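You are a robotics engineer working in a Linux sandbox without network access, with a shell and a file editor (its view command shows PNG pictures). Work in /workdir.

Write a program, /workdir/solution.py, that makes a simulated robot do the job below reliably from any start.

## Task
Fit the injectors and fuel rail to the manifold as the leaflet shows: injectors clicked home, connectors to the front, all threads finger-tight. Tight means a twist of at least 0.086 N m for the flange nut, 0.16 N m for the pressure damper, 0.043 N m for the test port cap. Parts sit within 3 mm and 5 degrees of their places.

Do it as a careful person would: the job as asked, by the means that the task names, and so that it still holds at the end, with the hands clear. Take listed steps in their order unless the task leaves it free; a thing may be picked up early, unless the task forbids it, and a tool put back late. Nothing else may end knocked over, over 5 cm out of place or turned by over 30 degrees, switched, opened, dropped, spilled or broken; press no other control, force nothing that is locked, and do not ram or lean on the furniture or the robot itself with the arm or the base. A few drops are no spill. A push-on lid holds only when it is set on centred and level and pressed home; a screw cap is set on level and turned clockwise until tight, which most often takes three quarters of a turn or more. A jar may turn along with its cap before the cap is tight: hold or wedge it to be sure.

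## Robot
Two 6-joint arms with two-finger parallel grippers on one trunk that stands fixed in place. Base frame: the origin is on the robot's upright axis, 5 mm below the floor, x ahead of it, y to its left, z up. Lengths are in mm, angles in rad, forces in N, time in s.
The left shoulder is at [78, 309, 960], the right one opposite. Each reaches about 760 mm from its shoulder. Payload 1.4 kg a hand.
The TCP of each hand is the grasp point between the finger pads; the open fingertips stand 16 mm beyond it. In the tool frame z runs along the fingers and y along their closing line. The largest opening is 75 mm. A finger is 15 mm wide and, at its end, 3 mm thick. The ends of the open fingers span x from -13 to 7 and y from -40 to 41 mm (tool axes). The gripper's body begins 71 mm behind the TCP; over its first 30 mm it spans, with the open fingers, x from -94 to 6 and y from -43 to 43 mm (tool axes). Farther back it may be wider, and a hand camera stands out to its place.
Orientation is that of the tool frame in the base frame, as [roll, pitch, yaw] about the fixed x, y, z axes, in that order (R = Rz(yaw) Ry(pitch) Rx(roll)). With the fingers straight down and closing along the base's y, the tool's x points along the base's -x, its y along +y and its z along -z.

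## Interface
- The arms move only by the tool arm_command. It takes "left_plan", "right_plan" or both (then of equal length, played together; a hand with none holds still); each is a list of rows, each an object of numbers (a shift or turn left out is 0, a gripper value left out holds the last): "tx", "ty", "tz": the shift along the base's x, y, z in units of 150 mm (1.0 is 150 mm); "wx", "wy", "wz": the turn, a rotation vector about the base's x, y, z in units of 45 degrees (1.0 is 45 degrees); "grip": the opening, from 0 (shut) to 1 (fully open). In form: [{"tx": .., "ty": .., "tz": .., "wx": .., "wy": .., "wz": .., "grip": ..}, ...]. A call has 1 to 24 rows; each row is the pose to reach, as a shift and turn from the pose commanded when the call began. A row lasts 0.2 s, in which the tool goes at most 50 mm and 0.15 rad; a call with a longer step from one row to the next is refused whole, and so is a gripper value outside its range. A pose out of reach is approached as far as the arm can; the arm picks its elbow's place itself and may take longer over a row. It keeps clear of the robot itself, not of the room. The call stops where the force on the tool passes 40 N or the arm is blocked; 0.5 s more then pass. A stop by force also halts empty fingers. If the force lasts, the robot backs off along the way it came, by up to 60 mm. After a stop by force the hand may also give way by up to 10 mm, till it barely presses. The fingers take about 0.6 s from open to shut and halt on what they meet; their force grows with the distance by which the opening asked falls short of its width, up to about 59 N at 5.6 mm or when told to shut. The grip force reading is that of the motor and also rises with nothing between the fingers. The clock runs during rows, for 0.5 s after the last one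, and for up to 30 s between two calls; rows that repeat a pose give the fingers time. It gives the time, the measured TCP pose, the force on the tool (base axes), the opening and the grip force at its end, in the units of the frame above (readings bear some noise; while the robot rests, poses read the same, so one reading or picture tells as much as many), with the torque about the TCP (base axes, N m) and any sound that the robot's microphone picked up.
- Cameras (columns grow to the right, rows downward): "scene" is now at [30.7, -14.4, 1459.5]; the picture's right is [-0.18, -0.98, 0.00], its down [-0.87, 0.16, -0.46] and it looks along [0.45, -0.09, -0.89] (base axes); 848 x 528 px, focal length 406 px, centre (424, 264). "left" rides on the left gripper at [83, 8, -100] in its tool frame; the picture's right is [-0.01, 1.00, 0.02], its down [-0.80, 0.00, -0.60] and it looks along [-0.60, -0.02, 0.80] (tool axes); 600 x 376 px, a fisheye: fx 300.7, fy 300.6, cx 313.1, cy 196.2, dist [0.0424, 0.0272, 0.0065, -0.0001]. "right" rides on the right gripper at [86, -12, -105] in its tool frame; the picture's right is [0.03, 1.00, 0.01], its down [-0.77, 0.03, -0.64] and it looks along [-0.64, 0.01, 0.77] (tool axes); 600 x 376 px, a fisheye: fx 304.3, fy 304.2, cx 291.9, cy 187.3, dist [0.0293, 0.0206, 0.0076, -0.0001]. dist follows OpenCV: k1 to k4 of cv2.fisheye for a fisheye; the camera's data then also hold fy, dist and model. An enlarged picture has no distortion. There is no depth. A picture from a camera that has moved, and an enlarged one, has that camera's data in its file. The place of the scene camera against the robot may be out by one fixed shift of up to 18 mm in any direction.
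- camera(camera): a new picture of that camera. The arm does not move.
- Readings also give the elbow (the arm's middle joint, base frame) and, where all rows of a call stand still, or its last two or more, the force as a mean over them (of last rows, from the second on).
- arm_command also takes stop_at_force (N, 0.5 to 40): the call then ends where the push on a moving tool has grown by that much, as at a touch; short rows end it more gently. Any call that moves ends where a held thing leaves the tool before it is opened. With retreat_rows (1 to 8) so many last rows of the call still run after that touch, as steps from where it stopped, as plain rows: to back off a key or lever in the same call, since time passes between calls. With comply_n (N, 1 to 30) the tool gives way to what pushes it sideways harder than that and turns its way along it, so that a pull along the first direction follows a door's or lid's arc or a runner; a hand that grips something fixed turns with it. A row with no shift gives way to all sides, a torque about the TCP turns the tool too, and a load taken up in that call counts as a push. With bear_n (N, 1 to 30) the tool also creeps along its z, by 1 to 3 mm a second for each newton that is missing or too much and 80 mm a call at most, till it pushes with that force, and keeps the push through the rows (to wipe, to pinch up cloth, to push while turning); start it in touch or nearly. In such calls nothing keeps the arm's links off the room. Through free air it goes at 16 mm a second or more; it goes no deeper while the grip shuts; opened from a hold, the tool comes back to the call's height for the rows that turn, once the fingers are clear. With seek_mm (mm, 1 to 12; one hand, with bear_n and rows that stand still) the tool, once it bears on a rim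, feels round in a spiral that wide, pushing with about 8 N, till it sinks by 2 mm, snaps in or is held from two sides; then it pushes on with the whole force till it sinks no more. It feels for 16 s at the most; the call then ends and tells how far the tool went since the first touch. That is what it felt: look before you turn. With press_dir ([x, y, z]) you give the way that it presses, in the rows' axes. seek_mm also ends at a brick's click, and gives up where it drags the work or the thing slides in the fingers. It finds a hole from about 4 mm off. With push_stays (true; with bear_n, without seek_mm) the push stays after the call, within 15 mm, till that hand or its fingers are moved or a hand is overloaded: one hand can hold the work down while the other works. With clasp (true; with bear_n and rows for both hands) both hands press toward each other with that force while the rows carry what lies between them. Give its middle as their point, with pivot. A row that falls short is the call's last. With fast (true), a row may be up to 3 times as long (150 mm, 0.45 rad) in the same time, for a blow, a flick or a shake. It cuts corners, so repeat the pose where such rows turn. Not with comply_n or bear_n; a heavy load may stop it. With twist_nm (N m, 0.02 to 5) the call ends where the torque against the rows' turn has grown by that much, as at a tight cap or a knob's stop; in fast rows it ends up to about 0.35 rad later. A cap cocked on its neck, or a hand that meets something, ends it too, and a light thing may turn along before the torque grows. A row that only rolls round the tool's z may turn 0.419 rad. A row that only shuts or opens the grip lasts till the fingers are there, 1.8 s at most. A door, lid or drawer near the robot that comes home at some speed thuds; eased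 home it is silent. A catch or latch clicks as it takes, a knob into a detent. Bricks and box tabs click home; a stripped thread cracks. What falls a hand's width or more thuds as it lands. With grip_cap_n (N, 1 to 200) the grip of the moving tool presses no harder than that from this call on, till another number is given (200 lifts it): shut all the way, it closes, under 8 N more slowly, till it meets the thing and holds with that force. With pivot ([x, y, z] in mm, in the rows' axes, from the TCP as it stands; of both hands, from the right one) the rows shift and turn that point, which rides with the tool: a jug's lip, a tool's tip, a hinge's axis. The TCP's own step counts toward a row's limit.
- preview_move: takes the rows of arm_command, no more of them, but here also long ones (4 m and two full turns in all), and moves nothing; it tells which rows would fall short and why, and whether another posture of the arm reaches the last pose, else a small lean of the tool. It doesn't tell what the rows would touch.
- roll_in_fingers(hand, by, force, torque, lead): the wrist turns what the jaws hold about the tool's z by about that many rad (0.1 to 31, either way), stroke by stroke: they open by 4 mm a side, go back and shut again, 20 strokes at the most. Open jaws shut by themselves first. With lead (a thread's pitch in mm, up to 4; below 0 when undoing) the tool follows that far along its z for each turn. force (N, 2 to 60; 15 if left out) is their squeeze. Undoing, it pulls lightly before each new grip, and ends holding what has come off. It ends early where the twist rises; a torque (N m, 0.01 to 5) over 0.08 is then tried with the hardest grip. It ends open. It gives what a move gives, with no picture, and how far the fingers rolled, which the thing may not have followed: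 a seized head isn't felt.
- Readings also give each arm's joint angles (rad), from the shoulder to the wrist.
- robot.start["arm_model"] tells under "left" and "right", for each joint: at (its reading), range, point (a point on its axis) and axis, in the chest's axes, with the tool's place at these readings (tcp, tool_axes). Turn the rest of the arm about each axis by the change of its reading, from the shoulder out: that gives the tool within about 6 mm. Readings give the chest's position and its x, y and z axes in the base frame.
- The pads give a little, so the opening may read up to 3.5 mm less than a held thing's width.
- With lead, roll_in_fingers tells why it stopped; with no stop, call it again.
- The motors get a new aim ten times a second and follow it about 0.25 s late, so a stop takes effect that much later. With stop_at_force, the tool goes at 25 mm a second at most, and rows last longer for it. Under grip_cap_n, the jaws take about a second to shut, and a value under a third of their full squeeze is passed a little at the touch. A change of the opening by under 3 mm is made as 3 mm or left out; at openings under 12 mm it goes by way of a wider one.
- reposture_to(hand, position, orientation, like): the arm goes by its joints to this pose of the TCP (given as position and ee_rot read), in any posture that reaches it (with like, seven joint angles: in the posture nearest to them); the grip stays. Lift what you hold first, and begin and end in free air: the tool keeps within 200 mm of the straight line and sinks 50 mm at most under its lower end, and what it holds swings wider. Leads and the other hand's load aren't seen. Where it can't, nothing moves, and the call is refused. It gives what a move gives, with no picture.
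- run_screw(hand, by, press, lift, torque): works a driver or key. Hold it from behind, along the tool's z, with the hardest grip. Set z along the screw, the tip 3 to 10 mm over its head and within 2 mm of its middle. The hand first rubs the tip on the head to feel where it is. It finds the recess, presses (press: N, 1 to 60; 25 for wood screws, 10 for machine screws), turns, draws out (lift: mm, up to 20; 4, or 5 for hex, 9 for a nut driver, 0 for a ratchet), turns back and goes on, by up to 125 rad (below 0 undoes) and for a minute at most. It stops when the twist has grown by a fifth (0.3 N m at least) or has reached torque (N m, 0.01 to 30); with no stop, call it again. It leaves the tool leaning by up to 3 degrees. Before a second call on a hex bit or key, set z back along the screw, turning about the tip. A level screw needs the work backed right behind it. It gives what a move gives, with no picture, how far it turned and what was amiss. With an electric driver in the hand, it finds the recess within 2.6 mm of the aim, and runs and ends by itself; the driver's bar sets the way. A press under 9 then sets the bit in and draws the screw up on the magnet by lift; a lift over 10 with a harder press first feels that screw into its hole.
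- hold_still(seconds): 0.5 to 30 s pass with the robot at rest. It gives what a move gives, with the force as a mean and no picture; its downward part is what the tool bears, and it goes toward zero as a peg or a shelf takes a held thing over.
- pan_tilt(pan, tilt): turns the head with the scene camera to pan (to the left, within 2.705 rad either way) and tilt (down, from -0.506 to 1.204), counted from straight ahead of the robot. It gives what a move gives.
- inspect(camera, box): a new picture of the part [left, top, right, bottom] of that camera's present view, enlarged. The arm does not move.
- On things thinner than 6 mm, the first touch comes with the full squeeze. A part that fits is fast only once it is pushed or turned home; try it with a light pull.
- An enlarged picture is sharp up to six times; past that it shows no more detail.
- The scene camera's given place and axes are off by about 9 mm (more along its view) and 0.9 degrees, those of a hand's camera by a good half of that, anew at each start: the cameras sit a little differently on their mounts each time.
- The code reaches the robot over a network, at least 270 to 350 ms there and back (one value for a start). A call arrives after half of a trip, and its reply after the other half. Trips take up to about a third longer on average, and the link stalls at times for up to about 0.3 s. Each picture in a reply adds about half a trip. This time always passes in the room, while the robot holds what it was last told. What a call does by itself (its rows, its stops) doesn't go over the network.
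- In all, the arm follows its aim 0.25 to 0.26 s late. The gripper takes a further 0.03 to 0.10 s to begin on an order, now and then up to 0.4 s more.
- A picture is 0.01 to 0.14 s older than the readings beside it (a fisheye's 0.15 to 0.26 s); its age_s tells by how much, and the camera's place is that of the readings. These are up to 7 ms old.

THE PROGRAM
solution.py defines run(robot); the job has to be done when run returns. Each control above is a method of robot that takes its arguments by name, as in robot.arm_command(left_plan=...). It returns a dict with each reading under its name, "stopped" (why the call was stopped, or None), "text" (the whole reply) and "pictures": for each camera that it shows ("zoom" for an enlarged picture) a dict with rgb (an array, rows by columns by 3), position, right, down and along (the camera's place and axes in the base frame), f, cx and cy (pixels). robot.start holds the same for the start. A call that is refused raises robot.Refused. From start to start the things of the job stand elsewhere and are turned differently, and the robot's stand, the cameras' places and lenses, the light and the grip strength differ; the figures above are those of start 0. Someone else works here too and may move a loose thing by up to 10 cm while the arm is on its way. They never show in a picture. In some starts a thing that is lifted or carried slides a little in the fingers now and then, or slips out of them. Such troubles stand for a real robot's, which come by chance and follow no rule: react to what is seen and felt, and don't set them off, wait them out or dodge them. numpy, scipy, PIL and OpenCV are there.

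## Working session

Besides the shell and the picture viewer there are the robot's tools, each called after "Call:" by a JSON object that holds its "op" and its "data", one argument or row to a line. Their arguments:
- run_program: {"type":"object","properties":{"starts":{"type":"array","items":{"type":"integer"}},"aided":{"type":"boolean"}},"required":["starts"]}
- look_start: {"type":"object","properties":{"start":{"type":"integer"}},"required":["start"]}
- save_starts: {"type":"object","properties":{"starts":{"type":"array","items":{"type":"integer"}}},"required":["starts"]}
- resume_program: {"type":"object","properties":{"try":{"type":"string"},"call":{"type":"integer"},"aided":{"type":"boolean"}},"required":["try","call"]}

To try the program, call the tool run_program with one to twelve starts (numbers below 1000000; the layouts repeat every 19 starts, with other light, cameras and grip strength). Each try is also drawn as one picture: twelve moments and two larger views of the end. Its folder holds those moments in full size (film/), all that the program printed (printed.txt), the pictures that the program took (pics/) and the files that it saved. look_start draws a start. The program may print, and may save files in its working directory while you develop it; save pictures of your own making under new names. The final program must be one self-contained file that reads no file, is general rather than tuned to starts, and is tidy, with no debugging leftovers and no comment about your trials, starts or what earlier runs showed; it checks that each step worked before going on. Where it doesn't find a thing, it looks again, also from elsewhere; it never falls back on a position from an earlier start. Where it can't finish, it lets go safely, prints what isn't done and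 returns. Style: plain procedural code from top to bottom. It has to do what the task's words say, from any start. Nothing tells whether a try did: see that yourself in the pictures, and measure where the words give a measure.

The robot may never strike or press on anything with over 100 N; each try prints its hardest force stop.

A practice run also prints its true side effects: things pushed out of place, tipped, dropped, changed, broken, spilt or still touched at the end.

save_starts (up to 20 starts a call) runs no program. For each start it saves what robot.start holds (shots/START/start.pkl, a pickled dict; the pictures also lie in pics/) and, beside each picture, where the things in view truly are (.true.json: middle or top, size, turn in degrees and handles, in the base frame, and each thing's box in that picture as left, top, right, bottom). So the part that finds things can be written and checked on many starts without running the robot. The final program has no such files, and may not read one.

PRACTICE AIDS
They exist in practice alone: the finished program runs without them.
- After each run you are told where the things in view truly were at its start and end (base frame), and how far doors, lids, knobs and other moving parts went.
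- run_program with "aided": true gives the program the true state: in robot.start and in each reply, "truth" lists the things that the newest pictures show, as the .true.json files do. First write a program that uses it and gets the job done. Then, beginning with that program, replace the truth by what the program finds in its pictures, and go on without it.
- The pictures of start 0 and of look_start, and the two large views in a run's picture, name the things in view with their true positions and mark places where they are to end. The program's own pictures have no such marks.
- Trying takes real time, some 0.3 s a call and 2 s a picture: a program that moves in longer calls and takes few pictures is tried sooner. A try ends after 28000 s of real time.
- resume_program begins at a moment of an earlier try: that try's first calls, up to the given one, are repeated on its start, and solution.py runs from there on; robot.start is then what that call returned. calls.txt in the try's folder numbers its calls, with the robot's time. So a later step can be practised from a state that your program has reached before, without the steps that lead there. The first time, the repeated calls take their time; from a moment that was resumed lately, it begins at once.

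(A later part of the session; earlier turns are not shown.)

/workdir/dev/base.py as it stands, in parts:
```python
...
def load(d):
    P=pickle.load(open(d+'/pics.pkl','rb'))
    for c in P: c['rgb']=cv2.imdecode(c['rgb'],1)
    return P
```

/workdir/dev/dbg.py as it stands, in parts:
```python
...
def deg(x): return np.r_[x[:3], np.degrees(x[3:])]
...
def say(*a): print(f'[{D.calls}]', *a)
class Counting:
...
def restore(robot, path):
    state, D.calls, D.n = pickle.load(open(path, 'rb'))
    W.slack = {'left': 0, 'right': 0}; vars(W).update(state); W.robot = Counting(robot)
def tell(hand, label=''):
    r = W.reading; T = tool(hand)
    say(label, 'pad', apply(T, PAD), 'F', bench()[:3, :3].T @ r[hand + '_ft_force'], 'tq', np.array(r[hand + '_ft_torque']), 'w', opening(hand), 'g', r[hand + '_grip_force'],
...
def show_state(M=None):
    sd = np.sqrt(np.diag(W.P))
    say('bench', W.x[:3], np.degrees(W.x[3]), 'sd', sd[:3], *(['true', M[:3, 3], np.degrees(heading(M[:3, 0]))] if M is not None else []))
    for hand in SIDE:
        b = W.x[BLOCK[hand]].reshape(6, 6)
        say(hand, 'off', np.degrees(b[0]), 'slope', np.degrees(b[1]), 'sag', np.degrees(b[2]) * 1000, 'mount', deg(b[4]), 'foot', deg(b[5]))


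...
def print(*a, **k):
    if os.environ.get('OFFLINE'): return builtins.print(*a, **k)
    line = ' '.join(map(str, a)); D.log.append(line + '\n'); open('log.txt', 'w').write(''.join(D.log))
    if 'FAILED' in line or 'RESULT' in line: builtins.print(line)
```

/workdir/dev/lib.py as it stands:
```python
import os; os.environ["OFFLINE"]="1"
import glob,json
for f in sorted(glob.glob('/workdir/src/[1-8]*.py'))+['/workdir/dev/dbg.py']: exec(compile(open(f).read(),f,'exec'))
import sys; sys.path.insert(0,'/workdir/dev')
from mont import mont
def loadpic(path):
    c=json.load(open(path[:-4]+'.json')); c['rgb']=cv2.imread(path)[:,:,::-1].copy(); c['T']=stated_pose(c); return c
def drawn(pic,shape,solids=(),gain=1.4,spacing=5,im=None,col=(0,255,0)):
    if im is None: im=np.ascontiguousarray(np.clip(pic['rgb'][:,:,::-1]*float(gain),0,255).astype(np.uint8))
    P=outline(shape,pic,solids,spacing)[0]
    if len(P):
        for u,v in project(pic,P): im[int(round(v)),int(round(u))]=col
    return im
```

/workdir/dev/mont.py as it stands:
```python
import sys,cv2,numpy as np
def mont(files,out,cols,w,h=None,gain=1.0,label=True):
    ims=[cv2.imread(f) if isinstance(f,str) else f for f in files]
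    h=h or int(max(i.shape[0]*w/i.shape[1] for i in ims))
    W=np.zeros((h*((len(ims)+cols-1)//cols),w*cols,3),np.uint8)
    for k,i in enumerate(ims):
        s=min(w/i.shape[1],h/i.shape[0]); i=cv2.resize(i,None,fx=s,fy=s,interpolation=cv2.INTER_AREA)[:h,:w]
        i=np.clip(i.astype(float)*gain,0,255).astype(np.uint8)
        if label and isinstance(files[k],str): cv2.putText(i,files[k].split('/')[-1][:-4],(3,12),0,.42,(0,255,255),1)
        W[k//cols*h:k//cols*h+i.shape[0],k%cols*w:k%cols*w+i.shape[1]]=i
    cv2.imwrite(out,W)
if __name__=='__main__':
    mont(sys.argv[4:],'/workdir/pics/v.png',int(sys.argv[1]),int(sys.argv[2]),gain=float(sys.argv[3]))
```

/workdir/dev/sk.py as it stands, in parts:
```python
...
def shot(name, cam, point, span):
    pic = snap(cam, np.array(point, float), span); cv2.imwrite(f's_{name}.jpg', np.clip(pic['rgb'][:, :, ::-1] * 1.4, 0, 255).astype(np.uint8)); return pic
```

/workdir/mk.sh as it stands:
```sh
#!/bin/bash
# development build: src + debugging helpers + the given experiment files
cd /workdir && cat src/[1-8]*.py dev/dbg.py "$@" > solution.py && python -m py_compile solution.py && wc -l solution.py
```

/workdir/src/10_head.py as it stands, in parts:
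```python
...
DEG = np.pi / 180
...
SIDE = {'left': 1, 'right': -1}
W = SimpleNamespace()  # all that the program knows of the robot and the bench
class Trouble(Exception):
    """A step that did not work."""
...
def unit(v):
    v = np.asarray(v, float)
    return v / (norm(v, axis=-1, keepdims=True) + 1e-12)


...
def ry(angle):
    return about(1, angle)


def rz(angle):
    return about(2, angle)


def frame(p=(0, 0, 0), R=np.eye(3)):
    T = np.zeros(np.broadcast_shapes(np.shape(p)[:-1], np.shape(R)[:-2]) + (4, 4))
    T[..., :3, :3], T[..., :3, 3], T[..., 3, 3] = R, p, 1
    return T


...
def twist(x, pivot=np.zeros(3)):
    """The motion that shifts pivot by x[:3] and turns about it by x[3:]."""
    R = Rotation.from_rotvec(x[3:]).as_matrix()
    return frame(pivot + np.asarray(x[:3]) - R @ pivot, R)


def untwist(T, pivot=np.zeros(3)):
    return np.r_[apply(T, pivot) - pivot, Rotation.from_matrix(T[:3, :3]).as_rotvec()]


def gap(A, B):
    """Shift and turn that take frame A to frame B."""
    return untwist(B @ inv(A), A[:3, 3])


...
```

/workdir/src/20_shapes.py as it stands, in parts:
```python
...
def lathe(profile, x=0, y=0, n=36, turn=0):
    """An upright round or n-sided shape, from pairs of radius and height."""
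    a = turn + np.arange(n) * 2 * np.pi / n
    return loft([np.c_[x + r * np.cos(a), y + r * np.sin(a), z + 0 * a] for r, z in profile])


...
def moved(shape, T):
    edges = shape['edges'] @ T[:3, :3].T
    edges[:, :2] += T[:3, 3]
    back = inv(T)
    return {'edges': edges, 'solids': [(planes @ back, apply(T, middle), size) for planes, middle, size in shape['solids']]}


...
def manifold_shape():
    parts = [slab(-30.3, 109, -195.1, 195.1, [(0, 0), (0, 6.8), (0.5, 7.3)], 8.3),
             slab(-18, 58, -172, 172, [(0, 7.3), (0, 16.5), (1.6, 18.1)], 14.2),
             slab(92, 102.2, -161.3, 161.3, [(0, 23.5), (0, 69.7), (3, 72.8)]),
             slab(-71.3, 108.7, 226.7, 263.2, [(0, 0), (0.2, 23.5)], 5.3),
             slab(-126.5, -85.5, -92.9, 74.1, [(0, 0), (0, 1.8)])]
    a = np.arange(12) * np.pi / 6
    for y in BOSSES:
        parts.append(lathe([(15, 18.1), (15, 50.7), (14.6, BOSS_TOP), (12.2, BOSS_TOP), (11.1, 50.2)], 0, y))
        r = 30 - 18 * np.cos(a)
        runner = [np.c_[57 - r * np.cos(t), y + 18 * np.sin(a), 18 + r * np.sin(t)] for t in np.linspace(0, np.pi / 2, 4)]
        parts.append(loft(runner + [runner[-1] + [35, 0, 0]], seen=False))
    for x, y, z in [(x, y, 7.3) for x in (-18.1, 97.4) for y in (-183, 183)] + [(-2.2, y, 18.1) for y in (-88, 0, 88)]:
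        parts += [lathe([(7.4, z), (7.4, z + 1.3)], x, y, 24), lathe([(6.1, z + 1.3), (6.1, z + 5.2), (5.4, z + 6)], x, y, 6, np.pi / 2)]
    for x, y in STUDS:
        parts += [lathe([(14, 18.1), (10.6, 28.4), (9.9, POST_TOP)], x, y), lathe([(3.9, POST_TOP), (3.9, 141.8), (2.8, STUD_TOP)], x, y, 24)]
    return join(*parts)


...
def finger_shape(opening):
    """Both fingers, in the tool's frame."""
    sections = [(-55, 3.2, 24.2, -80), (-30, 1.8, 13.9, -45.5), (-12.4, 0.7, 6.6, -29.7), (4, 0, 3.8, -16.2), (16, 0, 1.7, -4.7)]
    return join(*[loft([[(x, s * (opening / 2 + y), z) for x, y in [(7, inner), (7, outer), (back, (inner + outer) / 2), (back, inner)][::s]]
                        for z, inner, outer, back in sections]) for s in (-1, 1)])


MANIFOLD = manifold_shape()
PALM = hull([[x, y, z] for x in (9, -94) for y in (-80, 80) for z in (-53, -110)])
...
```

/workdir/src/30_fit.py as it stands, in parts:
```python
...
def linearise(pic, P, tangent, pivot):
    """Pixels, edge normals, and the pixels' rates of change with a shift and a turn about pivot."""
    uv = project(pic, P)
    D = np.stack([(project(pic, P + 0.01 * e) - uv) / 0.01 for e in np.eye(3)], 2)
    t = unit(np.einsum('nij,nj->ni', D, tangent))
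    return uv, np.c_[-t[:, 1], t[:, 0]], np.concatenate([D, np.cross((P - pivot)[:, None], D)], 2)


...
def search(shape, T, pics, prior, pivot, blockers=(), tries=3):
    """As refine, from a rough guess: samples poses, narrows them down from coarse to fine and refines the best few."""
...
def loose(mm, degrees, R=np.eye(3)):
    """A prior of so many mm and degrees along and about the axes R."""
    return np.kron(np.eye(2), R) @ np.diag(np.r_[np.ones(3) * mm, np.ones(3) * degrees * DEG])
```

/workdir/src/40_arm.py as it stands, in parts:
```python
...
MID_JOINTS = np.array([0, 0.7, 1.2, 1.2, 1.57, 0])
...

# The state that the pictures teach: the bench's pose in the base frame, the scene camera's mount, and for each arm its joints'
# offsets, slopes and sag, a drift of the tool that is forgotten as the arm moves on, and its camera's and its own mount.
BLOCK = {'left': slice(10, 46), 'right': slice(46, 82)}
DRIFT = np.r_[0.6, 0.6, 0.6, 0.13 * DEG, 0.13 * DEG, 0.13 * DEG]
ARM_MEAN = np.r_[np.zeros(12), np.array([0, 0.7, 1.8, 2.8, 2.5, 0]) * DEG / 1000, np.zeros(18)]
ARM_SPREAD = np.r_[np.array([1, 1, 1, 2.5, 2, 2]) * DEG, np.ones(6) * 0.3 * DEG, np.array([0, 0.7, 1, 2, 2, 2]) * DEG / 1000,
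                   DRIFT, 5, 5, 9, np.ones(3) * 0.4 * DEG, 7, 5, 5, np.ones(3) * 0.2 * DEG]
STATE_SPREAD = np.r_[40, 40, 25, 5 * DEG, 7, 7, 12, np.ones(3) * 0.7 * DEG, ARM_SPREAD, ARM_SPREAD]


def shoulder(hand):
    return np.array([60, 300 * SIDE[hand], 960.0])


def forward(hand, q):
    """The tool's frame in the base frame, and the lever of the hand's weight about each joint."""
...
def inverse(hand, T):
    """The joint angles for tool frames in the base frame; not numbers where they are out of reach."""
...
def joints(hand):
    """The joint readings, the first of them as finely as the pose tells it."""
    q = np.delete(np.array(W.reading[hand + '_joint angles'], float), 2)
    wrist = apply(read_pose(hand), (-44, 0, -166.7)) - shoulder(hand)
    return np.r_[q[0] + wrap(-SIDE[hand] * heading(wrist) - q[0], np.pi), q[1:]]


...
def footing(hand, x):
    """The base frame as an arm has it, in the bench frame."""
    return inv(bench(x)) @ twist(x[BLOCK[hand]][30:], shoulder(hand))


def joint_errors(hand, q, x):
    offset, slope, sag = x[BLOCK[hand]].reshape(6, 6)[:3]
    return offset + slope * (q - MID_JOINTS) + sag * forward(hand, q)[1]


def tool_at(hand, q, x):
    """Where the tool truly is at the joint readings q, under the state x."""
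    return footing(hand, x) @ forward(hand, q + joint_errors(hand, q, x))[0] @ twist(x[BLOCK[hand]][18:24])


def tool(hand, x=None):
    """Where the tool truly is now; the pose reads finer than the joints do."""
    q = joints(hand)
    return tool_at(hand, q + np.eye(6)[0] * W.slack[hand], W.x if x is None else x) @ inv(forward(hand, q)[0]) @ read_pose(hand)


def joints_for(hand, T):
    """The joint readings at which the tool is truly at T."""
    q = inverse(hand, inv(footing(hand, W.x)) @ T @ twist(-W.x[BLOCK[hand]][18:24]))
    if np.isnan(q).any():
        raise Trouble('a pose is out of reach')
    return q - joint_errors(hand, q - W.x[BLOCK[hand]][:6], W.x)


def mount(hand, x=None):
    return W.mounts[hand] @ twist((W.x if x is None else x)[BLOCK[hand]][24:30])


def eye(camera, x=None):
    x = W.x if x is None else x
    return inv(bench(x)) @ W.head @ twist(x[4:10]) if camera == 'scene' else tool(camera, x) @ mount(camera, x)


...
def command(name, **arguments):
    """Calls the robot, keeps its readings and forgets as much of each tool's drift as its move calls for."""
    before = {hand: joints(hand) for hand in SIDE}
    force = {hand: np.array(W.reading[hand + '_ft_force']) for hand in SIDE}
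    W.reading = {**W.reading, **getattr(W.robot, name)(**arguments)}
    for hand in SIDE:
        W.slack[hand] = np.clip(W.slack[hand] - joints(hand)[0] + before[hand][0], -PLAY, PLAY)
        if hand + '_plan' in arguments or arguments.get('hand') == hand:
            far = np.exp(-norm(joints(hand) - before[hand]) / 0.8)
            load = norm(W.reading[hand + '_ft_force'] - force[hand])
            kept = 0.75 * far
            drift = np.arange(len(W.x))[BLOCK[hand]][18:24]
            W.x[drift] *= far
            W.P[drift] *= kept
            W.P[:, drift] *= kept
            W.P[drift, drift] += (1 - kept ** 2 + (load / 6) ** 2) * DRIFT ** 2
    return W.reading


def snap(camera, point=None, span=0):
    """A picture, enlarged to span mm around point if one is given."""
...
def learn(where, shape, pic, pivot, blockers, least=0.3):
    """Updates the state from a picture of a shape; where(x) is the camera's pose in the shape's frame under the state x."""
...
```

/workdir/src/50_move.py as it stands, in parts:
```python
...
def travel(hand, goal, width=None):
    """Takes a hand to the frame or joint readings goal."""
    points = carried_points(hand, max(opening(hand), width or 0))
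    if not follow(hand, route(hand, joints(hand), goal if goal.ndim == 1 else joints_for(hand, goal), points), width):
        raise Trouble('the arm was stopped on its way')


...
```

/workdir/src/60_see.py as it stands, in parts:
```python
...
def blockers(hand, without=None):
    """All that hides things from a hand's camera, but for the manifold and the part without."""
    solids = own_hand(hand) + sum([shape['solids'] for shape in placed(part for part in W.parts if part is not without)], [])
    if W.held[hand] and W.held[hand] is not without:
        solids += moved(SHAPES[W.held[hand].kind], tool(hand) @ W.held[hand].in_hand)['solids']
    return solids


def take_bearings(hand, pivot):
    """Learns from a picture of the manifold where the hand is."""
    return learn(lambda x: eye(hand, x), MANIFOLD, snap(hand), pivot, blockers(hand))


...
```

```bash
cd /workdir && python - <<'E'
exec(open('/workdir/dev/lib.py').read())
restore(SimpleNamespace(start=None),'data/cal4.pkl'); data=pickle.load(open('runs/026_start4/kin.pkl','rb'))
for hand in SIDE:
  print(hand)
  for k,r in sorted([(k,r) for k,r in enumerate(data) if r['hand']==hand],key=lambda r:r[1]['q'][2])[:14]:
        T=tool_at(hand,r['q'],W.x); e=gap(T,r['C']@inv(mount(hand))); R=rz(-SIDE[hand]*r['q'][0]).T
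        print(k,r['q'],'from',r['before'][1:3],'radial,side,z',R@e[:3],np.degrees(R@e[3:]),'pos',forward(hand,r['q'])[0][:3,3].round())
E
sed -n '148,156p' runs/026_start4/calls.txt
```

```text
left
7 [ 0.77  1.06  0.5   1.27  2.15 -0.15] from [0.9  0.84] radial,side,z [-0.54 -1.98  0.38] [ 0.46 -0.38 -0.05] pos [501.  10. 940.]
16 [-0.29  0.98  0.55  1.37  0.83 -0.85] from [0.96 0.66] radial,side,z [-0.12  0.32  1.23] [-0.49 -0.34 -0.02] pos [569. 361. 955.]
39 [ 1.03  1.03  0.57  1.25  2.06 -1.89] from [1.05 0.71] radial,side,z [-0.05 -2.6  -0.59] [ 0.74 -0.01 -0.16] pos [ 451. -124.  961.]
30 [0.42 1.   0.65 1.3  1.28 1.78] from [0.81 1.2 ] radial,side,z [-0.7   1.48  1.61] [ 0.41 -0.43  0.33] pos [520.  -2. 928.]
15 [ 0.12  0.96  0.66  1.42  1.73 -0.99] from [0.89 1.2 ] radial,side,z [-0.57  0.81  0.77] [ 0.08 -0.45  0.18] pos [546. 303. 925.]
37 [1.03 1.05 0.7  1.39 2.38 1.91] from [0.97 0.99] radial,side,z [-0.96 -1.14 -1.18] [ 0.46 -0.26  0.08] pos [404. -95. 885.]
38 [0.39 1.06 0.71 1.27 0.79 0.52] from [1.06 0.7 ] radial,side,z [-1.61  1.27 -0.99] [ 0.27 -0.41  0.2 ] pos [455.  -7. 922.]
17 [ 0.48  1.11  0.76  0.77  0.96 -1.35] from [0.98 0.55] radial,side,z [-1.62 -0.22 -0.18] [ 0.07 -0.33  0.22] pos [575. -39. 852.]
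6 [ 0.84  0.91  0.84  1.25  1.37 -0.09] from [0.75 1.3 ] radial,side,z [-0.78  0.76 -2.52] [0.59 0.03 0.2 ] pos [353. -69. 898.]
36 [1.09 0.98 0.99 0.48 2.3  1.81] from [0.49 1.79] radial,side,z [-1.92 -0.05 -1.57] [ 0.67 -0.35 -0.02] pos [ 428. -232.  903.]
31 [-0.38  0.89  1.09  1.19  0.71  1.77] from [1.   0.65] radial,side,z [-2.02  0.65 -0.83] [-0.27  0.1   0.27] pos [562. 334. 937.]
13 [ 0.79  0.77  1.1   0.64  2.23 -1.12] from [0.69 1.57] radial,side,z [-2.2  -0.3   1.12] [ 0.52 -0.18  0.56] pos [540.   6. 977.]
28 [0.28 0.87 1.19 0.39 0.75 1.7 ] from [0.34 1.91] radial,side,z [-2.41  1.6   2.45] [ 0.26 -0.53  0.16] pos [565.  -3. 950.]
29 [0.74 0.81 1.2  0.79 1.38 1.89] from [0.87 1.19] radial,side,z [-2.38  1.4  -0.6 ] [-0.24 -0.33  0.01] pos [ 417. -123.  882.]
right
46 [ 0.59  1.18  0.51  0.82  0.91 -0.74] from [0.82 1.13] radial,side,z [-7.05  4.05  1.26] [0.17 0.17 0.29] pos [534. 110. 894.]
52 [ 0.95  1.2   0.52  1.03  2.11 -1.89] from [0.72 1.25] radial,side,z [-2.22 -0.54 -0.29] [ 0.02  0.56 -0.1 ] pos [511. 119. 903.]
71 [1.09 1.01 0.54 1.41 2.33 1.69] from [0.8  1.22] radial,side,z [-0.11 -1.49  0.87] [-0.28 -0.08  0.12] pos [381. 132. 942.]
72 [0.61 1.08 0.55 1.05 1.52 1.69] from [1.02 0.54] radial,side,z [-6.51  0.72  0.7 ] [-0.29 -0.32 -0.22] pos [533.  91. 917.]
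44 [ 0.26  1.15  0.56  1.36  1.64 -0.94] from [1.1  0.65] radial,side,z [-8.24  4.87 -0.31] [-0.14  0.94  0.25] pos [ 561. -216.  858.]
62 [0.3  1.03 0.64 1.38 1.31 0.49] from [0.78 1.02] radial,side,z [-6.28 -0.45  1.3 ] [ 0.1  -0.19 -0.32] pos [499. -99. 898.]
43 [ 1.02  1.1   0.66  1.37  2.19 -0.29] from [0.8  1.58] radial,side,z [-0.39 -1.83  0.08] [ 0.12  0.15 -0.08] pos [397.  42. 890.]
76 [0.1  1.   0.77 1.19 0.73 1.33] from [0.63 1.3 ] radial,side,z [-3.2  -0.32  0.59] [-0.2 -0.  -0.4] pos [554. -97. 961.]
61 [0.94 0.78 1.03 1.12 1.38 0.54] from [0.24 1.71] radial,side,z [-0.05 -3.13  0.97] [-0.11 -0.08 -0.22] pos [294. 112. 913.]
45 [ 0.82  0.82  1.12  1.4   1.39 -1.03] from [1.14 0.56] radial,side,z [ 0.07 -1.19  0.75] [-0.41  0.14 -0.01] pos [333. -20. 872.]
41 [ 0.49  0.68  1.13  1.09  1.93 -0.24] from [0.78 1.23] radial,side,z [-1.54  0.14 -0.4 ] [ 0.17  0.23 -0.14] pos [ 491. -149.  936.]
53 [ 0.69  0.86  1.15  0.39  1.82 -1.05] from [1.2  0.53] radial,side,z [ 0.6  -1.97 -1.82] [ 0.56  0.32 -0.09] pos [577.  24. 903.]
70 [1.1  0.8  1.22 0.65 2.11 1.84] from [0.55 1.9 ] radial,side,z [ 0.42 -1.74  0.71] [-0.47 -0.12  0.06] pos [366. 189. 883.]
40 [-0.11  0.78  1.23  1.3   1.38 -0.21] from [0.14 1.47] radial,side,z [-0.59  1.63  0.91] [ 0.15 -0.38 -0.19] pos [ 432. -320.  869.]
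148 259.2 s camera
149 261.5 s arm_command
150 261.8 s camera
151 265.5 s arm_command
152 265.9 s camera
153 269.8 s arm_command
154 270.2 s camera
155 274.5 s arm_command
156 274.8 s camera
```

```bash
cd /workdir && cat > dev/x6.py <<'E'
def main(robot):
    restore(robot, '/workdir/data/cal4.pkl'); hand = 'right'
    for k, q in enumerate([[0.26, 0.7, 1.25, 1.1, 1.64, -0.94], [0.26, 1.0, 0.8, 1.3, 1.64, -0.94], [0.26, 1.08, 0.66, 1.34, 1.64, -0.94], [0.26, 1.15, 0.56, 1.36, 1.64, -0.94], [0.26, 1.0, 0.8, 1.3, 1.64, -0.94]]):
        travel(hand, np.array(q))
        if k == 3: print(W.reading['text'])
        say(joints(hand), W.reading['chest position'] if 'chest position' in W.reading else list(W.reading), W.reading['right_elbow'])
        for again in range(2):
            pic = snap(hand); fit = search(MANIFOLD, np.eye(4), [pic], loose(4, 1.5), tool(hand)[:3, 3], blockers(hand))
            say('   hand', f'q={fit.quality:.2f}', deg(gap(tool(hand), inv(fit.T) @ tool(hand))))
        pic = snap('scene', np.array([10, 30, 30.]), 340); fit = search(MANIFOLD, np.eye(4), [pic], loose(4, .5), np.zeros(3), [])
        say('   scene', f'q={fit.quality:.2f}', deg(untwist(inv(fit.T))), pic['position'])
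        if k == 3: shot('wide', 'scene', (100, -200, 100), 900)
E
./mk.sh dev/sk.py dev/x6.py
```

```text
1043 solution.py
```

Call:
{"op": "resume_program", "data": {
  "try": "021_start4",
  "call": 59
}}

```text
start 4: the program ran to its end; ended at 120 s after 21 calls; force stops 0; side effects: none; picture: runs/027_start4/film.png
truly, at the start (base frame, mm): injector seal middle [435.0, -188.0, 749.0], turned -23.0 degrees; injector seal middle [370.0, -321.0, 749.0], turned 144.0 degrees; injector seal middle [607.0, 305.0, 749.0], turned -89.0 degrees; injector seal middle [453.0, -264.0, 749.0], turned 109.0 degrees; fuel rail middle [331.0, 50.0, 771.0], turned -91.0 degrees; rail spacer middle [620.0, -113.0, 755.0], turned -72.0 degrees; orange injector middle [367.0, 297.0, 785.0], turned -161.0 degrees; orange injector middle [415.0, 297.0, 785.0], turned -173.0 degrees; orange injector middle [458.0, 296.0, 785.0], turned -155.0 degrees; orange injector middle [506.0, 296.0, 785.0], turned -169.0 degrees; flange nut middle [568.0, 496.0, 748.0], turned 116.0 degrees; flange nut middle [360.0, 474.0, 748.0], turned -111.0 degrees; pressure damper middle [566.0, -135.0, 761.0], turned -78.0 degrees; test port cap middle [389.0, 456.0, 751.0], turned -155.0 degrees
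truly, at the end (base frame, mm): injector seal middle [435.0, -188.0, 749.0], turned -23.0 degrees; injector seal middle [370.0, -321.0, 749.0], turned 144.0 degrees; injector seal middle [607.0, 305.0, 749.0], turned -89.0 degrees; injector seal middle [453.0, -264.0, 749.0], turned 109.0 degrees; fuel rail middle [331.0, 50.0, 771.0], turned -91.0 degrees; rail spacer middle [548.0, -33.0, 755.0], turned -7.0 degrees; rail spacer middle [620.0, -113.0, 755.0], turned -72.0 degrees; orange injector middle [367.0, 297.0, 785.0], turned -161.0 degrees; orange injector middle [415.0, 297.0, 785.0], turned -173.0 degrees; orange injector middle [458.0, 296.0, 785.0], turned -155.0 degrees; orange injector middle [506.0, 296.0, 785.0], turned -169.0 degrees; flange nut middle [568.0, 496.0, 748.0], turned 116.0 degrees; flange nut middle [360.0, 474.0, 748.0], turned -111.0 degrees; pressure damper middle [566.0, -135.0, 761.0], turned -78.0 degrees; test port cap middle [389.0, 456.0, 751.0], turned -155.0 degrees; leaflet middle [792.0, 67.0, 875.0], turned -91.0 degrees
```

```bash
cd /workdir && cat runs/027_start4/log.txt | cut -c1-200
```

```text
[60] [ 0.26  0.69  1.27  1.08  1.64 -0.93] [0.1, 0.1, 960.0] [242.0, -250.2, 1162.9]
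[61]    hand q=0.59 [-1.48  2.5   1.26 -0.1   0.28  0.17]
[62]    hand q=0.58 [-1.33  2.64  1.33 -0.13  0.3   0.21]
[63]    scene q=0.66 [-0.   -0.08 -0.03 -0.02  0.05 -0.  ] [  37.9    2.6 1464.7]
[64] [ 0.25  1.    0.8   1.3   1.64 -0.94] [0.1, 0.1, 960.0] [293.8, -239.0, 1103.1]
[65]    hand q=0.61 [-2.69  1.43  1.21 -0.52  0.6   0.06]
[66]    hand q=0.61 [-2.71  1.44  0.98 -0.5   0.63  0.04]
[67]    scene q=0.67 [-0.02 -0.1  -0.02 -0.01  0.05  0.  ] [  37.9    2.6 1464.7]
[68] [ 0.26  1.07  0.68  1.33  1.64 -0.94] [0.1, 0.1, 960.0] [303.1, -235.1, 1086.0]
[69]    hand q=0.61 [-6.22  1.2   0.43 -0.36  0.69  0.03]
[70]    hand q=0.62 [-6.24  1.28  0.59 -0.37  0.62  0.06]
[71]    scene q=0.67 [-0.03 -0.1  -0.   -0.01  0.05  0.  ] [  37.9    2.6 1464.7]
time: 114.7
left_position: [130.8, 549.0, 1029.3]
left_ee_rot: [-3.14, 0.004, -1.85]
left_ft_force: [0.8, 1.8, 1.1]
left_ft_torque: [-0.03, -0.03, 0.0]
left_gripper_width: 74.7
left_grip_force: 0.0
left_joint angles: [-1.293, 0.131, 0.0, 1.487, 1.52, 1.569, -0.003]
left_elbow: [75.0, 351.9, 1222.0]
right_position: [557.9, -214.1, 855.3]
right_ee_rot: [-3.042, -0.016, -1.944]
right_ft_force: [7.2, 2.1, 0.2]
right_ft_torque: [-0.05, 0.01, -0.01]
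right_gripper_width: 75.0
right_grip_force: 0.0
right_joint angles: [0.264, 1.155, 0.0, 0.546, 1.37, 1.642, -0.937]
right_elbow: [313.0, -232.0, 1065.9]
right joints allow a turn about the tool's z of: [0.175, -1.047]
chest position: [0.1, 0.1, 960.0]
chest axes: [[1.0, 0.0, 0.0], [0.0, 1.0, 0.0], [0.0, 0.0, 1.0]]
head pan, tilt: [0.031, 1.026]
[72] [ 0.26  1.16  0.55  1.37  1.64 -0.94] [0.1, 0.1, 960.0] [313.0, -232.0, 1065.9]
[73]    hand q=0.62 [-8.93  1.45 -0.2  -0.44  0.92  0.18]
[74]    hand q=0.62 [-8.7   1.65 -0.04 -0.55  0.95  0.24]
[75]    scene q=0.67 [-0.03 -0.1   0.02 -0.01  0.04  0.  ] [  37.9    2.6 1464.7]
[77] [ 0.26  1.    0.79  1.3   1.64 -0.94] [0.1, 0.1, 960.0] [294.1, -238.3, 1102.9]
[78]    hand q=0.62 [-2.91  1.33  0.29 -0.55  0.68  0.12]
[79]    hand q=0.62 [-3.17  1.72  1.16 -0.68  0.62  0.12]
[80]    scene q=0.67 [-0.01 -0.08 -0.03 -0.01  0.05 -0.  ] [  37.9    2.6 1464.7]
[80] CHECKPOINT end real 19
```

```bash
cd /workdir && cat > dev/k4.py <<'E'
exec(open('/workdir/dev/lib.py').read())
from scipy.optimize import least_squares
restore(SimpleNamespace(start=None),'data/cal4.pkl'); data=pickle.load(open('runs/026_start4/kin.pkl','rb')); M=pickle.load(open('data/survey4.pkl','rb'))['M']; print(M[:3,3])
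for hand in SIDE:
    d=[r for r in data if r['hand']==hand and r['quality']>0.33]; q=np.array([r['q'] for r in d]); lever=forward(hand,q)[1]; s=SIDE[hand]
    Tt=np.array([M@r['C']@inv(mount(hand)) for r in d]); Tr=forward(hand,q)[0]
    e=np.array([gap(a,b) for a,b in zip(Tr,Tt)]); print(hand,'true-read mean',deg(e.mean(0)),'sd',deg(e.std(0)))
    rad=unit(np.einsum('nij,nj->ni',rz(-s*q[:,0]),np.c_[np.sin(q[:,1]+(q[:,2]-.24)/2),0*q[:,0],np.cos(q[:,1]+(q[:,2]-.24)/2)]))
    def model(x,use):
        x=x.reshape(-1,6)*use[:,None]
        dq=x[0]*DEG+x[1]*DEG*(q-MID_JOINTS)+x[2]*DEG/1000*lever
        u=np.r_[1,1,1,DEG,DEG,DEG]; g=np.clip((.85+x[5,3]/50-q[:,2])/(.35+x[5,4]/50),0,1+x[5,5]/50)
        c=x[5,:3]+x[3,:3]*use[6]
        return frame(-(g*(rad@c))[:,None]*rad)@twist(x[3]*u*np.r_[1,1,1,use[[7,7,7]]],shoulder(hand))@forward(hand,q+dq)[0]@twist(x[4]*u)
    def err(x,use): return np.array([gap(a,b) for a,b in zip(model(x,use),Tt)])
    for name,use in [('free c',[1,1,1,1,0,1,0,1]),('c=foot',[1,1,1,1,0,0,1,1]),('c=foot, no rot',[1,1,1,1,0,0,1,0]),('only off',[1,0,0,1,0,0,1,1])]:
        use=np.array(use,float); pr=np.repeat([3,.3,3,10,3,10,1,1],6)
        r=least_squares(lambda x:np.r_[(err(x,use)/[.6,.6,.6,.002,.002,.002]).ravel(),x/pr],np.zeros(48),loss='soft_l1',max_nfev=12)
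        e=err(r.x,use); print(' ',name,'rms',deg(np.sqrt((e**2).mean(0))),'max',deg(abs(e).max(0)))
        if name in('free c','c=foot'): print(r.x.reshape(-1,6)[:6][use[:6]>0])
E
python dev/k4.py
```

```text
[417.5   43.29 743.  ]
left true-read mean [ 1.89  1.29 -2.98  0.5   0.32 -2.12] sd [1.83 2.58 3.36 1.41 1.14 0.41]
  free c rms [0.77 0.91 0.78 0.17 0.21 0.14] max [2.18 2.54 2.09 0.54 0.48 0.46]
[[-0.01  1.05  0.04  0.24 -1.16 -2.55]
 [-0.01  0.17 -0.17 -0.24 -0.2   0.  ]
 [-0.   -0.23  1.19  3.1   2.25  5.78]
 [ 4.64  1.2   0.61  0.06 -0.89  0.04]
 [ 2.49 -0.11 -5.27  3.04 -1.65  0.11]]
  c=foot rms [0.91 1.02 0.91 0.17 0.2  0.14] max [3.1  2.73 2.12 0.52 0.45 0.46]
[[-0.    1.06 -0.1   0.31 -1.16 -2.54]
 [-0.02  0.24 -0.06 -0.27 -0.2  -0.  ]
 [ 0.   -0.19  1.2   2.83  2.25  4.99]
 [ 4.58  1.3   0.35  0.06 -0.89  0.04]]
  c=foot, no rot rms [0.99 1.27 1.51 0.32 0.24 0.19] max [2.73 3.38 3.94 0.73 0.6  0.43]
  only off rms [1.16 1.33 1.07 0.27 0.32 0.16] max [3.06 3.17 2.9  0.55 1.03 0.36]
right true-read mean [ 4.05 -7.31 -8.17 -2.67  2.56 -0.75] sd [4.78 4.07 5.93 0.8  1.12 0.35]
  free c rms [1.96 1.01 0.91 0.21 0.33 0.19] max [7.29 3.84 3.63 0.48 0.9  0.42]
[[ 0.05  0.41 -0.12  3.05  0.94  0.69]
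 [-0.15  0.28 -0.19 -0.06 -0.29 -0.03]
 [ 0.   -0.68  3.02  2.42  1.46 -0.08]
 [14.32  1.32 -2.68 -0.01 -0.26  0.06]
 [ 4.33 -0.72  0.66  0.27 -0.15  0.  ]]
  c=foot rms [0.76 1.83 1.06 0.21 0.34 0.18] max [1.9  6.15 4.12 0.46 1.03 0.4 ]
[[ 0.    0.03  0.11  3.23  0.93  0.69]
 [-0.1   0.09 -0.14 -0.1  -0.07 -0.01]
 [ 0.    0.15  1.32  3.08  4.15 -0.65]
 [14.06  1.59 -3.68 -0.04 -0.3   0.05]]
  c=foot, no rot rms [0.73 1.88 1.08 0.23 0.33 0.2 ] max [1.78 6.1  4.01 0.54 0.94 0.47]
  only off rms [1.23 1.85 1.23 0.27 0.45 0.2 ] max [2.47 6.67 4.62 0.72 1.13 0.5 ]
```

```bash
cd /workdir && cat > dev/k5.py <<'E'
exec(open('/workdir/dev/lib.py').read())
rows=[]
for n in range(19):
    restore(SimpleNamespace(start=None),f'data/cal{n}.pkl'); M=pickle.load(open(f'data/survey{n}.pkl','rb'))['M']
    st=pickle.load(open(f'shots/{n}/start.pkl','rb'))
    for hand in SIDE:
        if np.sqrt(np.diag(W.P))[BLOCK[hand]][3]>1.5*DEG: continue
        W.x[BLOCK[hand]][18:24]=0; b=W.x[BLOCK[hand]].reshape(6,6)
        q0=np.delete(np.array(st[hand+'_joint angles']),2); out=[]
        for q in (q0,np.array([0.3,.6,1.3,1.24,1.57,0.3])):
            out.append(gap(forward(hand,q)[0],M@tool_at(hand,q,W.x))[:3])
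        c=(M@footing(hand,W.x)@np.r_[shoulder(hand),1])[:3]-shoulder(hand)
        rows.append(np.r_[SIDE[hand],np.degrees(b[0]),c,out[0],out[1]])
rows=np.array(rows); np.set_printoptions(precision=1)
print(rows[:14]); print('mean',rows.mean(0)); print('sd',rows.std(0))
A=np.c_[rows[:,1:7]*np.c_[rows[:,0],np.ones((len(rows),3)),rows[:,0],rows[:,0]],np.ones(len(rows))]
co=np.linalg.lstsq(A,rows[:,7:10],rcond=None)[0]; print(co.T,(A@co-rows[:,7:10]).std(0))
E
python dev/k5.py
```

```text
[[ 1.   0.4 -0.3  0.2 -1.7 -0.5  1.2 -4.7  0.8  2.   0.7  0.4  0.7 -0.4 -2.8 -0.4]
 [-1.   0.1  0.   0.1  1.9 -0.8  2.1 12.6 -5.1  1.5  7.9  4.9 -0.6  1.1 -1.5  0. ]
 [-1.   0.1 -0.5 -0.8  3.1  0.5 -1.1 11.2 -1.9 -6.4  1.1  2.4 -0.6 -0.5 -1.3  0.8]
 [ 1.   0.3  0.2 -0.5 -1.9 -0.5 -0.9 -2.   5.   2.   7.5  6.1  0.1  4.3 -1.4 -1.5]
 [-1.   0.1 -0.1 -1.   1.2  0.6 -2.1  3.5  3.9 -1.8  1.9 -0.3  0.2  1.6  0.2 -0.6]
 [ 1.   0.6 -0.2 -0.5  3.9  2.5 -1.9 15.4 -3.5 -3.7  1.3 -7.2  0.6  1.4  4.1  0. ]
 [-1.  -0.  -0.1 -1.3  4.1 -1.5 -1.5 12.3 -2.1 -5.9 -0.7 -7.3  1.  -0.8 -4.4 -0.4]
 [ 1.  -0.  -0.  -0.6  1.1 -1.1 -2.6  6.6  0.4 -1.2  5.8 -2.4  0.6  2.5  0.4 -0.1]
 [-1.   0.2  0.1 -0.2  3.1  1.   0.8 13.3  0.5 -2.4  1.   5.4 -0.7  0.8 -4.9 -2.5]
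 [ 1.   0.5  0.  -0.5  0.7 -0.7  1.5  6.   5.9  0.1  7.  -0.6  0.1  1.  -0.6 -1. ]
 [-1.  -0.5 -0.1 -0.   3.6 -0.7  2.1 14.5  1.8 -2.4  0.6 12.2 -1.6 -0.5 -4.  -0.6]
 [ 1.  -0.1  0.4  0.2  0.7  1.5 -1.7 10.9  1.5  2.   7.   1.8  0.9  5.3  3.3 -2. ]
 [-1.   0.8 -0.1 -0.4  0.9 -0.2 -0.5  4.3  1.3 -0.7  1.3 -0.6 -0.   0.8 -0.5 -0.9]
 [ 1.   0.9 -0.1 -0.4  0.9  4.  -4.5  6.2 -5.1  1.   0.4  0.5  4.3  3.3  2.   0.5]]
mean [-0.   0.2 -0.1 -0.3  0.7  0.1 -0.2  4.7  1.7 -0.8  2.1  1.1 -0.2  1.3  0.3 -0.8]
sd [1.  0.5 0.2 0.5 2.3 1.4 2.1 8.4 3.1 3.1 3.3 5.2 1.3 1.6 3.1 1. ]
[[ 0.2  4.9  3.5  3.8 -0.4 -0.3  3.6]
 [ 0.8  1.3 -0.2 -0.2 -1.6  0.2  1.9]
 [ 0.5  5.3  3.1 -0.7  0.2  0.1  1.1]] [1.8 2.  1.1]
```

```bash
cd /workdir && python - <<'E'
s=open('dev/k4.py').read()
s=s.replace("""c=x[5,:3]+x[3,:3]*use[6]
        return frame(-(g*(rad@c))[:,None]*rad)""","""c=x[5,0]+x[5,1]*(q[:,0]-.5)
        return frame((g*c)[:,None]*rad)""").replace(",loss='soft_l1',max_nfev=12",",max_nfev=25")
s=s.replace("[('free c',[1,1,1,1,0,1,0,1]),('c=foot',[1,1,1,1,0,0,1,1]),('c=foot, no rot',[1,1,1,1,0,0,1,0]),('only off',[1,0,0,1,0,0,1,1])]","[('free c',[1,1,1,1,0,1,0,1])]")
s+="    print(np.c_[q,e[:,:3]][abs(e[:,:3]).max(1)>1.9])\n"
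open('dev/k4.py','w').write(s)
E
python dev/k4.py
```

```text
[417.5   43.29 743.  ]
left true-read mean [ 1.89  1.29 -2.98  0.5   0.32 -2.12] sd [1.83 2.58 3.36 1.41 1.14 0.41]
  free c rms [0.73 0.95 0.79 0.17 0.2  0.14] max [1.86 2.48 2.04 0.53 0.46 0.44]
[[-0.    1.03  0.16  0.18 -1.15 -2.54]
 [-0.01  0.15 -0.12 -0.2  -0.25 -0.01]
 [ 0.   -0.09  0.81  3.73  1.68  6.24]
 [ 4.64  1.18  0.94  0.05 -0.9   0.04]
 [-0.44 -0.08 -0.    8.49 -4.06 -1.07]]
[[-0.1   0.68  1.38  1.44  1.69 -1.9   1.01 -2.48 -0.52]
 [ 0.21  0.51  1.83 -0.13  1.04 -0.86  1.86  2.05 -0.58]
 [ 0.81  0.26  1.95  0.8   1.35  1.43 -0.64  0.03  2.04]]
right true-read mean [ 4.05 -7.31 -8.17 -2.67  2.56 -0.75] sd [4.78 4.07 5.93 0.8  1.12 0.35]
  free c rms [0.9  1.18 0.96 0.22 0.31 0.18] max [3.74 4.72 3.65 0.48 0.85 0.37]
[[ 0.01 -0.02  0.28  3.17  0.92  0.71]
 [-0.08  0.06 -0.29  0.03  0.08 -0.01]
 [ 0.    0.03  1.67  4.45  6.96  1.15]
 [14.5   1.87 -3.54 -0.05 -0.32  0.08]
 [-7.42 11.61 -0.   -0.22 -1.63  3.43]]
[[ 0.26  1.15  0.56  1.36  1.64 -0.94 -0.59  4.72  0.26]
 [ 0.59  1.18  0.51  0.82  0.91 -0.74 -3.74  3.91  1.34]
 [ 0.69  0.86  1.15  0.39  1.82 -1.05  1.04 -0.36 -3.65]]
```

```bash
cd /workdir
python - <<'E'
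s=open('src/40_arm.py').read()
a=s.index("# The state that the pictures teach"); b=s.index("def shoulder(")
s=s[:a]+'''# The state that the pictures teach: the bench's pose in the base frame, the scene camera's mount, and for each arm its joints'
# offsets, slopes and sag, a drift of the tool that is forgotten as the arm moves on, its camera's and its own mount, and how far
# it overreaches when it is stretched out.
BLOCK = {'left': slice(10, 48), 'right': slice(48, 86)}
DRIFT = np.r_[0.6, 0.6, 0.6, 0.13 * DEG, 0.13 * DEG, 0.13 * DEG]
ARM_MEAN = np.r_[np.zeros(12), np.array([0, 0.2, 1.5, 3, 3, 2]) * DEG / 1000, np.zeros(20)]
ARM_SPREAD = np.r_[np.array([0.6, 0.7, 0.7, 2.5, 2, 2]) * DEG, np.ones(6) * 0.2 * DEG, np.array([0, 0.7, 1, 2, 2, 2]) * DEG / 1000,
                   DRIFT, 5, 5, 9, np.ones(3) * 0.4 * DEG, 9, 4, 4, np.ones(3) * 0.35 * DEG, 4, 6]
STATE_SPREAD = np.r_[40, 40, 25, 5 * DEG, 7, 7, 12, np.ones(3) * 0.7 * DEG, ARM_SPREAD, ARM_SPREAD]


'''+s[b:]
s=s.replace("twist(x[BLOCK[hand]][30:], shoulder(hand))","twist(x[BLOCK[hand]][30:36], shoulder(hand))")
s=s.replace("offset, slope, sag = x[BLOCK[hand]].reshape(6, 6)[:3]","offset, slope, sag = x[BLOCK[hand]][:18].reshape(3, 6)")
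s=s.replace('''def tool_at(hand, q, x):
    """Where the tool truly is at the joint readings q, under the state x."""
    return footing(hand, x) @ forward''','''def stretched(q):
    return np.clip((0.85 - q[..., 2]) / 0.35, 0, 1.1)


def overreach(hand, q, x):
    """The shift of the tool, along the arm, that comes with a nearly straight elbow."""
    amount = stretched(q) * (x[BLOCK[hand]][36] + x[BLOCK[hand]][37] * (q[..., 0] - 0.5))
    return frame(amount[..., None] * (rz(-SIDE[hand] * q[..., 0]) @ [1, 0, 0.15]))


def tool_at(hand, q, x):
    """Where the tool truly is at the joint readings q, under the state x."""
    return footing(hand, x) @ overreach(hand, q, x) @ forward''')
a=s.index("def joints_for("); b=s.index("def mount(")
s=s[:a]+'''def joints_for(hand, T):
    """The joint readings at which the tool is truly at T."""
    q = inverse(hand, inv(footing(hand, W.x)) @ T) - joint_errors(hand, MID_JOINTS, W.x)
    for _ in range(6):
        if np.isnan(q).any():
            break
        q = inverse(hand, forward(hand, q)[0] @ inv(tool_at(hand, q, W.x)) @ T)
    if np.isnan(q).any():
        raise Trouble('a pose is out of reach')
    return q


'''+s[b:]
s=s.replace("W.P[drift, drift] += (1 - kept ** 2 + (load / 6) ** 2) * DRIFT ** 2","W.P[drift, drift] += ((1 - kept ** 2) * (1 + 3 * stretched(joints(hand))) + (load / 6) ** 2) * DRIFT ** 2")
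open('src/40_arm.py','w').write(s)
s=open('src/60_see.py').read()
s=s.replace('''    return learn(lambda x: eye(hand, x), MANIFOLD, snap(hand), pivot, blockers(hand))
''','''    pic, drift, kept = snap(hand), np.arange(len(W.x))[BLOCK[hand]][18:24], W.P.copy()
    for doubt in (0, 5):
        W.P[drift, drift] += (doubt * DRIFT) ** 2
        if learn(lambda x: eye(hand, x), MANIFOLD, pic, pivot, blockers(hand), 0.38):
            return True
    W.P = kept
    return False
''')
open('src/60_see.py','w').write(s)
s=open('dev/dbg.py').read()
s=s.replace("vars(W).update(state); W.robot = Counting(robot)","""vars(W).update(state); W.robot = Counting(robot)
    if len(W.x) == 82:
        keep = np.r_[0:46, 48:84]; x, P = np.zeros(86), np.diag(STATE_SPREAD ** 2); x[keep] = W.x; P[np.ix_(keep, keep)] = W.P; W.x, W.P = x, P""")
s=s.replace("b = W.x[BLOCK[hand]].reshape(6, 6)","b = W.x[BLOCK[hand]][:36].reshape(6, 6)").replace("'foot', deg(b[5]))","'foot', deg(b[5]), 'stretch', W.x[BLOCK[hand]][36:])")
open('dev/dbg.py','w').write(s)
E
cat > dev/t.py <<'E'
exec(open('/workdir/dev/lib.py').read())
restore(SimpleNamespace(start=None),'runs/017_start4/ck_injectors.pkl'); hand='right'; W.x[BLOCK[hand]][18:24]=0
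W.x[BLOCK[hand]][36:]=-7.4,11.6
for q in ([.3,1.1,.5,1.3,1.6,.3],[.3,.6,1.3,1,1.2,1]): print(q, joints_for(hand,tool_at(hand,np.array(q),W.x)))
pic=loadpic('runs/025_start4/pics/358_right.png'); q=inverse(hand,pic['T']@inv(W.mounts[hand])); T=tool_at(hand,q,W.x); pic['T']=T@mount(hand)
bl=moved({'edges':np.zeros((0,4,3)),'solids':finger_shape(20)['solids']+finger_shape(30)['solids']+[PALM]},T)['solids']
fit=search(MANIFOLD,np.eye(4),[pic],loose(4,1.5),T[:3,3],bl); pic['T']=inv(fit.T)@pic['T']
for r in (13,14,14.5,15,15.5,16):
    disc=moved(lathe([(r,0),(r,.3)]),frame((102.2,-132,48),ry(np.pi/2))); f=search(disc,np.eye(4),[pic],loose([.01,2,2],.01),np.zeros(3),bl); print(r,f.quality,f.T[:3,3])
print(frame((102.2,-132,48))[:3,3])
E
python dev/t.py
```

```text
[0.3, 1.1, 0.5, 1.3, 1.6, 0.3] [0.3  1.09 0.52 1.29 1.6  0.3 ]
[0.3, 0.6, 1.3, 1, 1.2, 1] [0.3 0.6 1.3 1.  1.2 1. ]
13 0.34091856142231064 [-0.   -1.71  1.68]
14 0.42825189188095186 [-0.   -2.18  0.18]
14.5 0.48712332205086895 [ 0.   -1.93 -0.9 ]
15 0.6136370221979517 [ 0.   -1.18 -0.63]
15.5 0.8992138137047369 [ 0.   -0.79 -0.81]
16 0.7256825475853472 [-0.   -0.43 -0.99]
[ 102.2 -132.    48. ]
```

```bash
cd /workdir && python - <<'E'
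s=open('src/20_shapes.py').read()
s=s.replace("        r = 30 - 18 * np.cos(a)\n","        parts.append(moved(lathe([(15.6, 0), (15.6, 0.3)]), frame((102.2, y, 47.5), ry(np.pi / 2))))\n        r = 30 - 18 * np.cos(a)\n")
open('src/20_shapes.py','w').write(s)
s=open('src/40_arm.py').read()
a=s.index("def joints_for("); b=s.index("def mount(")
s=s[:a]+'''def rough_joints(hand, T):
    """About the joint readings for each of the poses T; not numbers where they are out of reach."""
    T = inv(footing(hand, W.x)) @ T
    shift = overreach(hand, np.nan_to_num(inverse(hand, T), nan=0.4), W.x)
    return inverse(hand, frame(-1.4 * shift[..., :3, 3]) @ T) - joint_errors(hand, MID_JOINTS, W.x)


def joints_for(hand, T):
    """The joint readings at which the tool is truly at T."""
    q = rough_joints(hand, T)
    if np.isnan(q).any():
        raise Trouble('a pose is out of reach')
    for _ in range(3):
        here, *near = tool_at(hand, q + 1e-5 * np.eye(7, 6, -1), W.x)
        q = q + np.clip(np.linalg.solve(np.array([gap(here, pose) for pose in near]).T / 1e-5, gap(here, T)), -0.1, 0.1)
        q[2] = max(q[2], 0.36)
    return q


'''+s[b:]
open('src/40_arm.py','w').write(s)
s=open('src/50_move.py').read()
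s=s.replace("q = inverse(hand, inv(footing(hand, W.x)) @ T) - joint_errors(hand, MID_JOINTS, W.x)","q = rough_joints(hand, T)")
open('src/50_move.py','w').write(s)
E
cat > dev/t.py <<'E'
exec(open('/workdir/dev/lib.py').read())
restore(SimpleNamespace(start=None),'runs/017_start4/ck_injectors.pkl'); hand='right'; W.x[BLOCK[hand]][18:24]=0
for st in ((-7.4,11.6),(7,0),(0,0)):
  W.x[BLOCK[hand]][36:]=st
  for q in ([.3,1.1,.5,1.3,1.6,.3],[.3,1.1,.65,1.3,1.6,.3],[.3,.6,1.3,1,1.2,1]): T=tool_at(hand,np.array(q),W.x); print(q, rough_joints(hand,T), joints_for(hand,T) if not np.isnan(rough_joints(hand,T)).any() else '')
t=time.time(); [joints_for(hand,T) for _ in range(20)]; print((time.time()-t)/20)
E
python dev/t.py
```

```text
[0.3, 1.1, 0.5, 1.3, 1.6, 0.3] [0.3  1.05 0.61 1.25 1.6  0.3 ] [0.3 1.1 0.5 1.3 1.6 0.3]
[0.3, 1.1, 0.65, 1.3, 1.6, 0.3] [0.3  1.08 0.69 1.28 1.6  0.3 ] [0.3  1.1  0.65 1.3  1.6  0.3 ]
[0.3, 0.6, 1.3, 1, 1.2, 1] [0.3 0.6 1.3 1.  1.2 1. ] [0.3 0.6 1.3 1.  1.2 1. ]
[0.3, 1.1, 0.5, 1.3, 1.6, 0.3] [0.3  1.06 0.59 1.26 1.6  0.3 ] [0.3 1.1 0.5 1.3 1.6 0.3]
[0.3, 1.1, 0.65, 1.3, 1.6, 0.3] [0.3  1.07 0.71 1.27 1.6  0.3 ] [0.3  1.1  0.65 1.3  1.6  0.3 ]
[0.3, 0.6, 1.3, 1, 1.2, 1] [0.3 0.6 1.3 1.  1.2 1. ] [0.3 0.6 1.3 1.  1.2 1. ]
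[0.3, 1.1, 0.5, 1.3, 1.6, 0.3] [0.3 1.1 0.5 1.3 1.6 0.3] [0.3 1.1 0.5 1.3 1.6 0.3]
[0.3, 1.1, 0.65, 1.3, 1.6, 0.3] [0.3  1.1  0.65 1.3  1.6  0.3 ] [0.3  1.1  0.65 1.3  1.6  0.3 ]
[0.3, 0.6, 1.3, 1, 1.2, 1] [0.3 0.6 1.3 1.  1.2 1. ] [0.3 0.6 1.3 1.  1.2 1. ]
0.0023067355155944823
```

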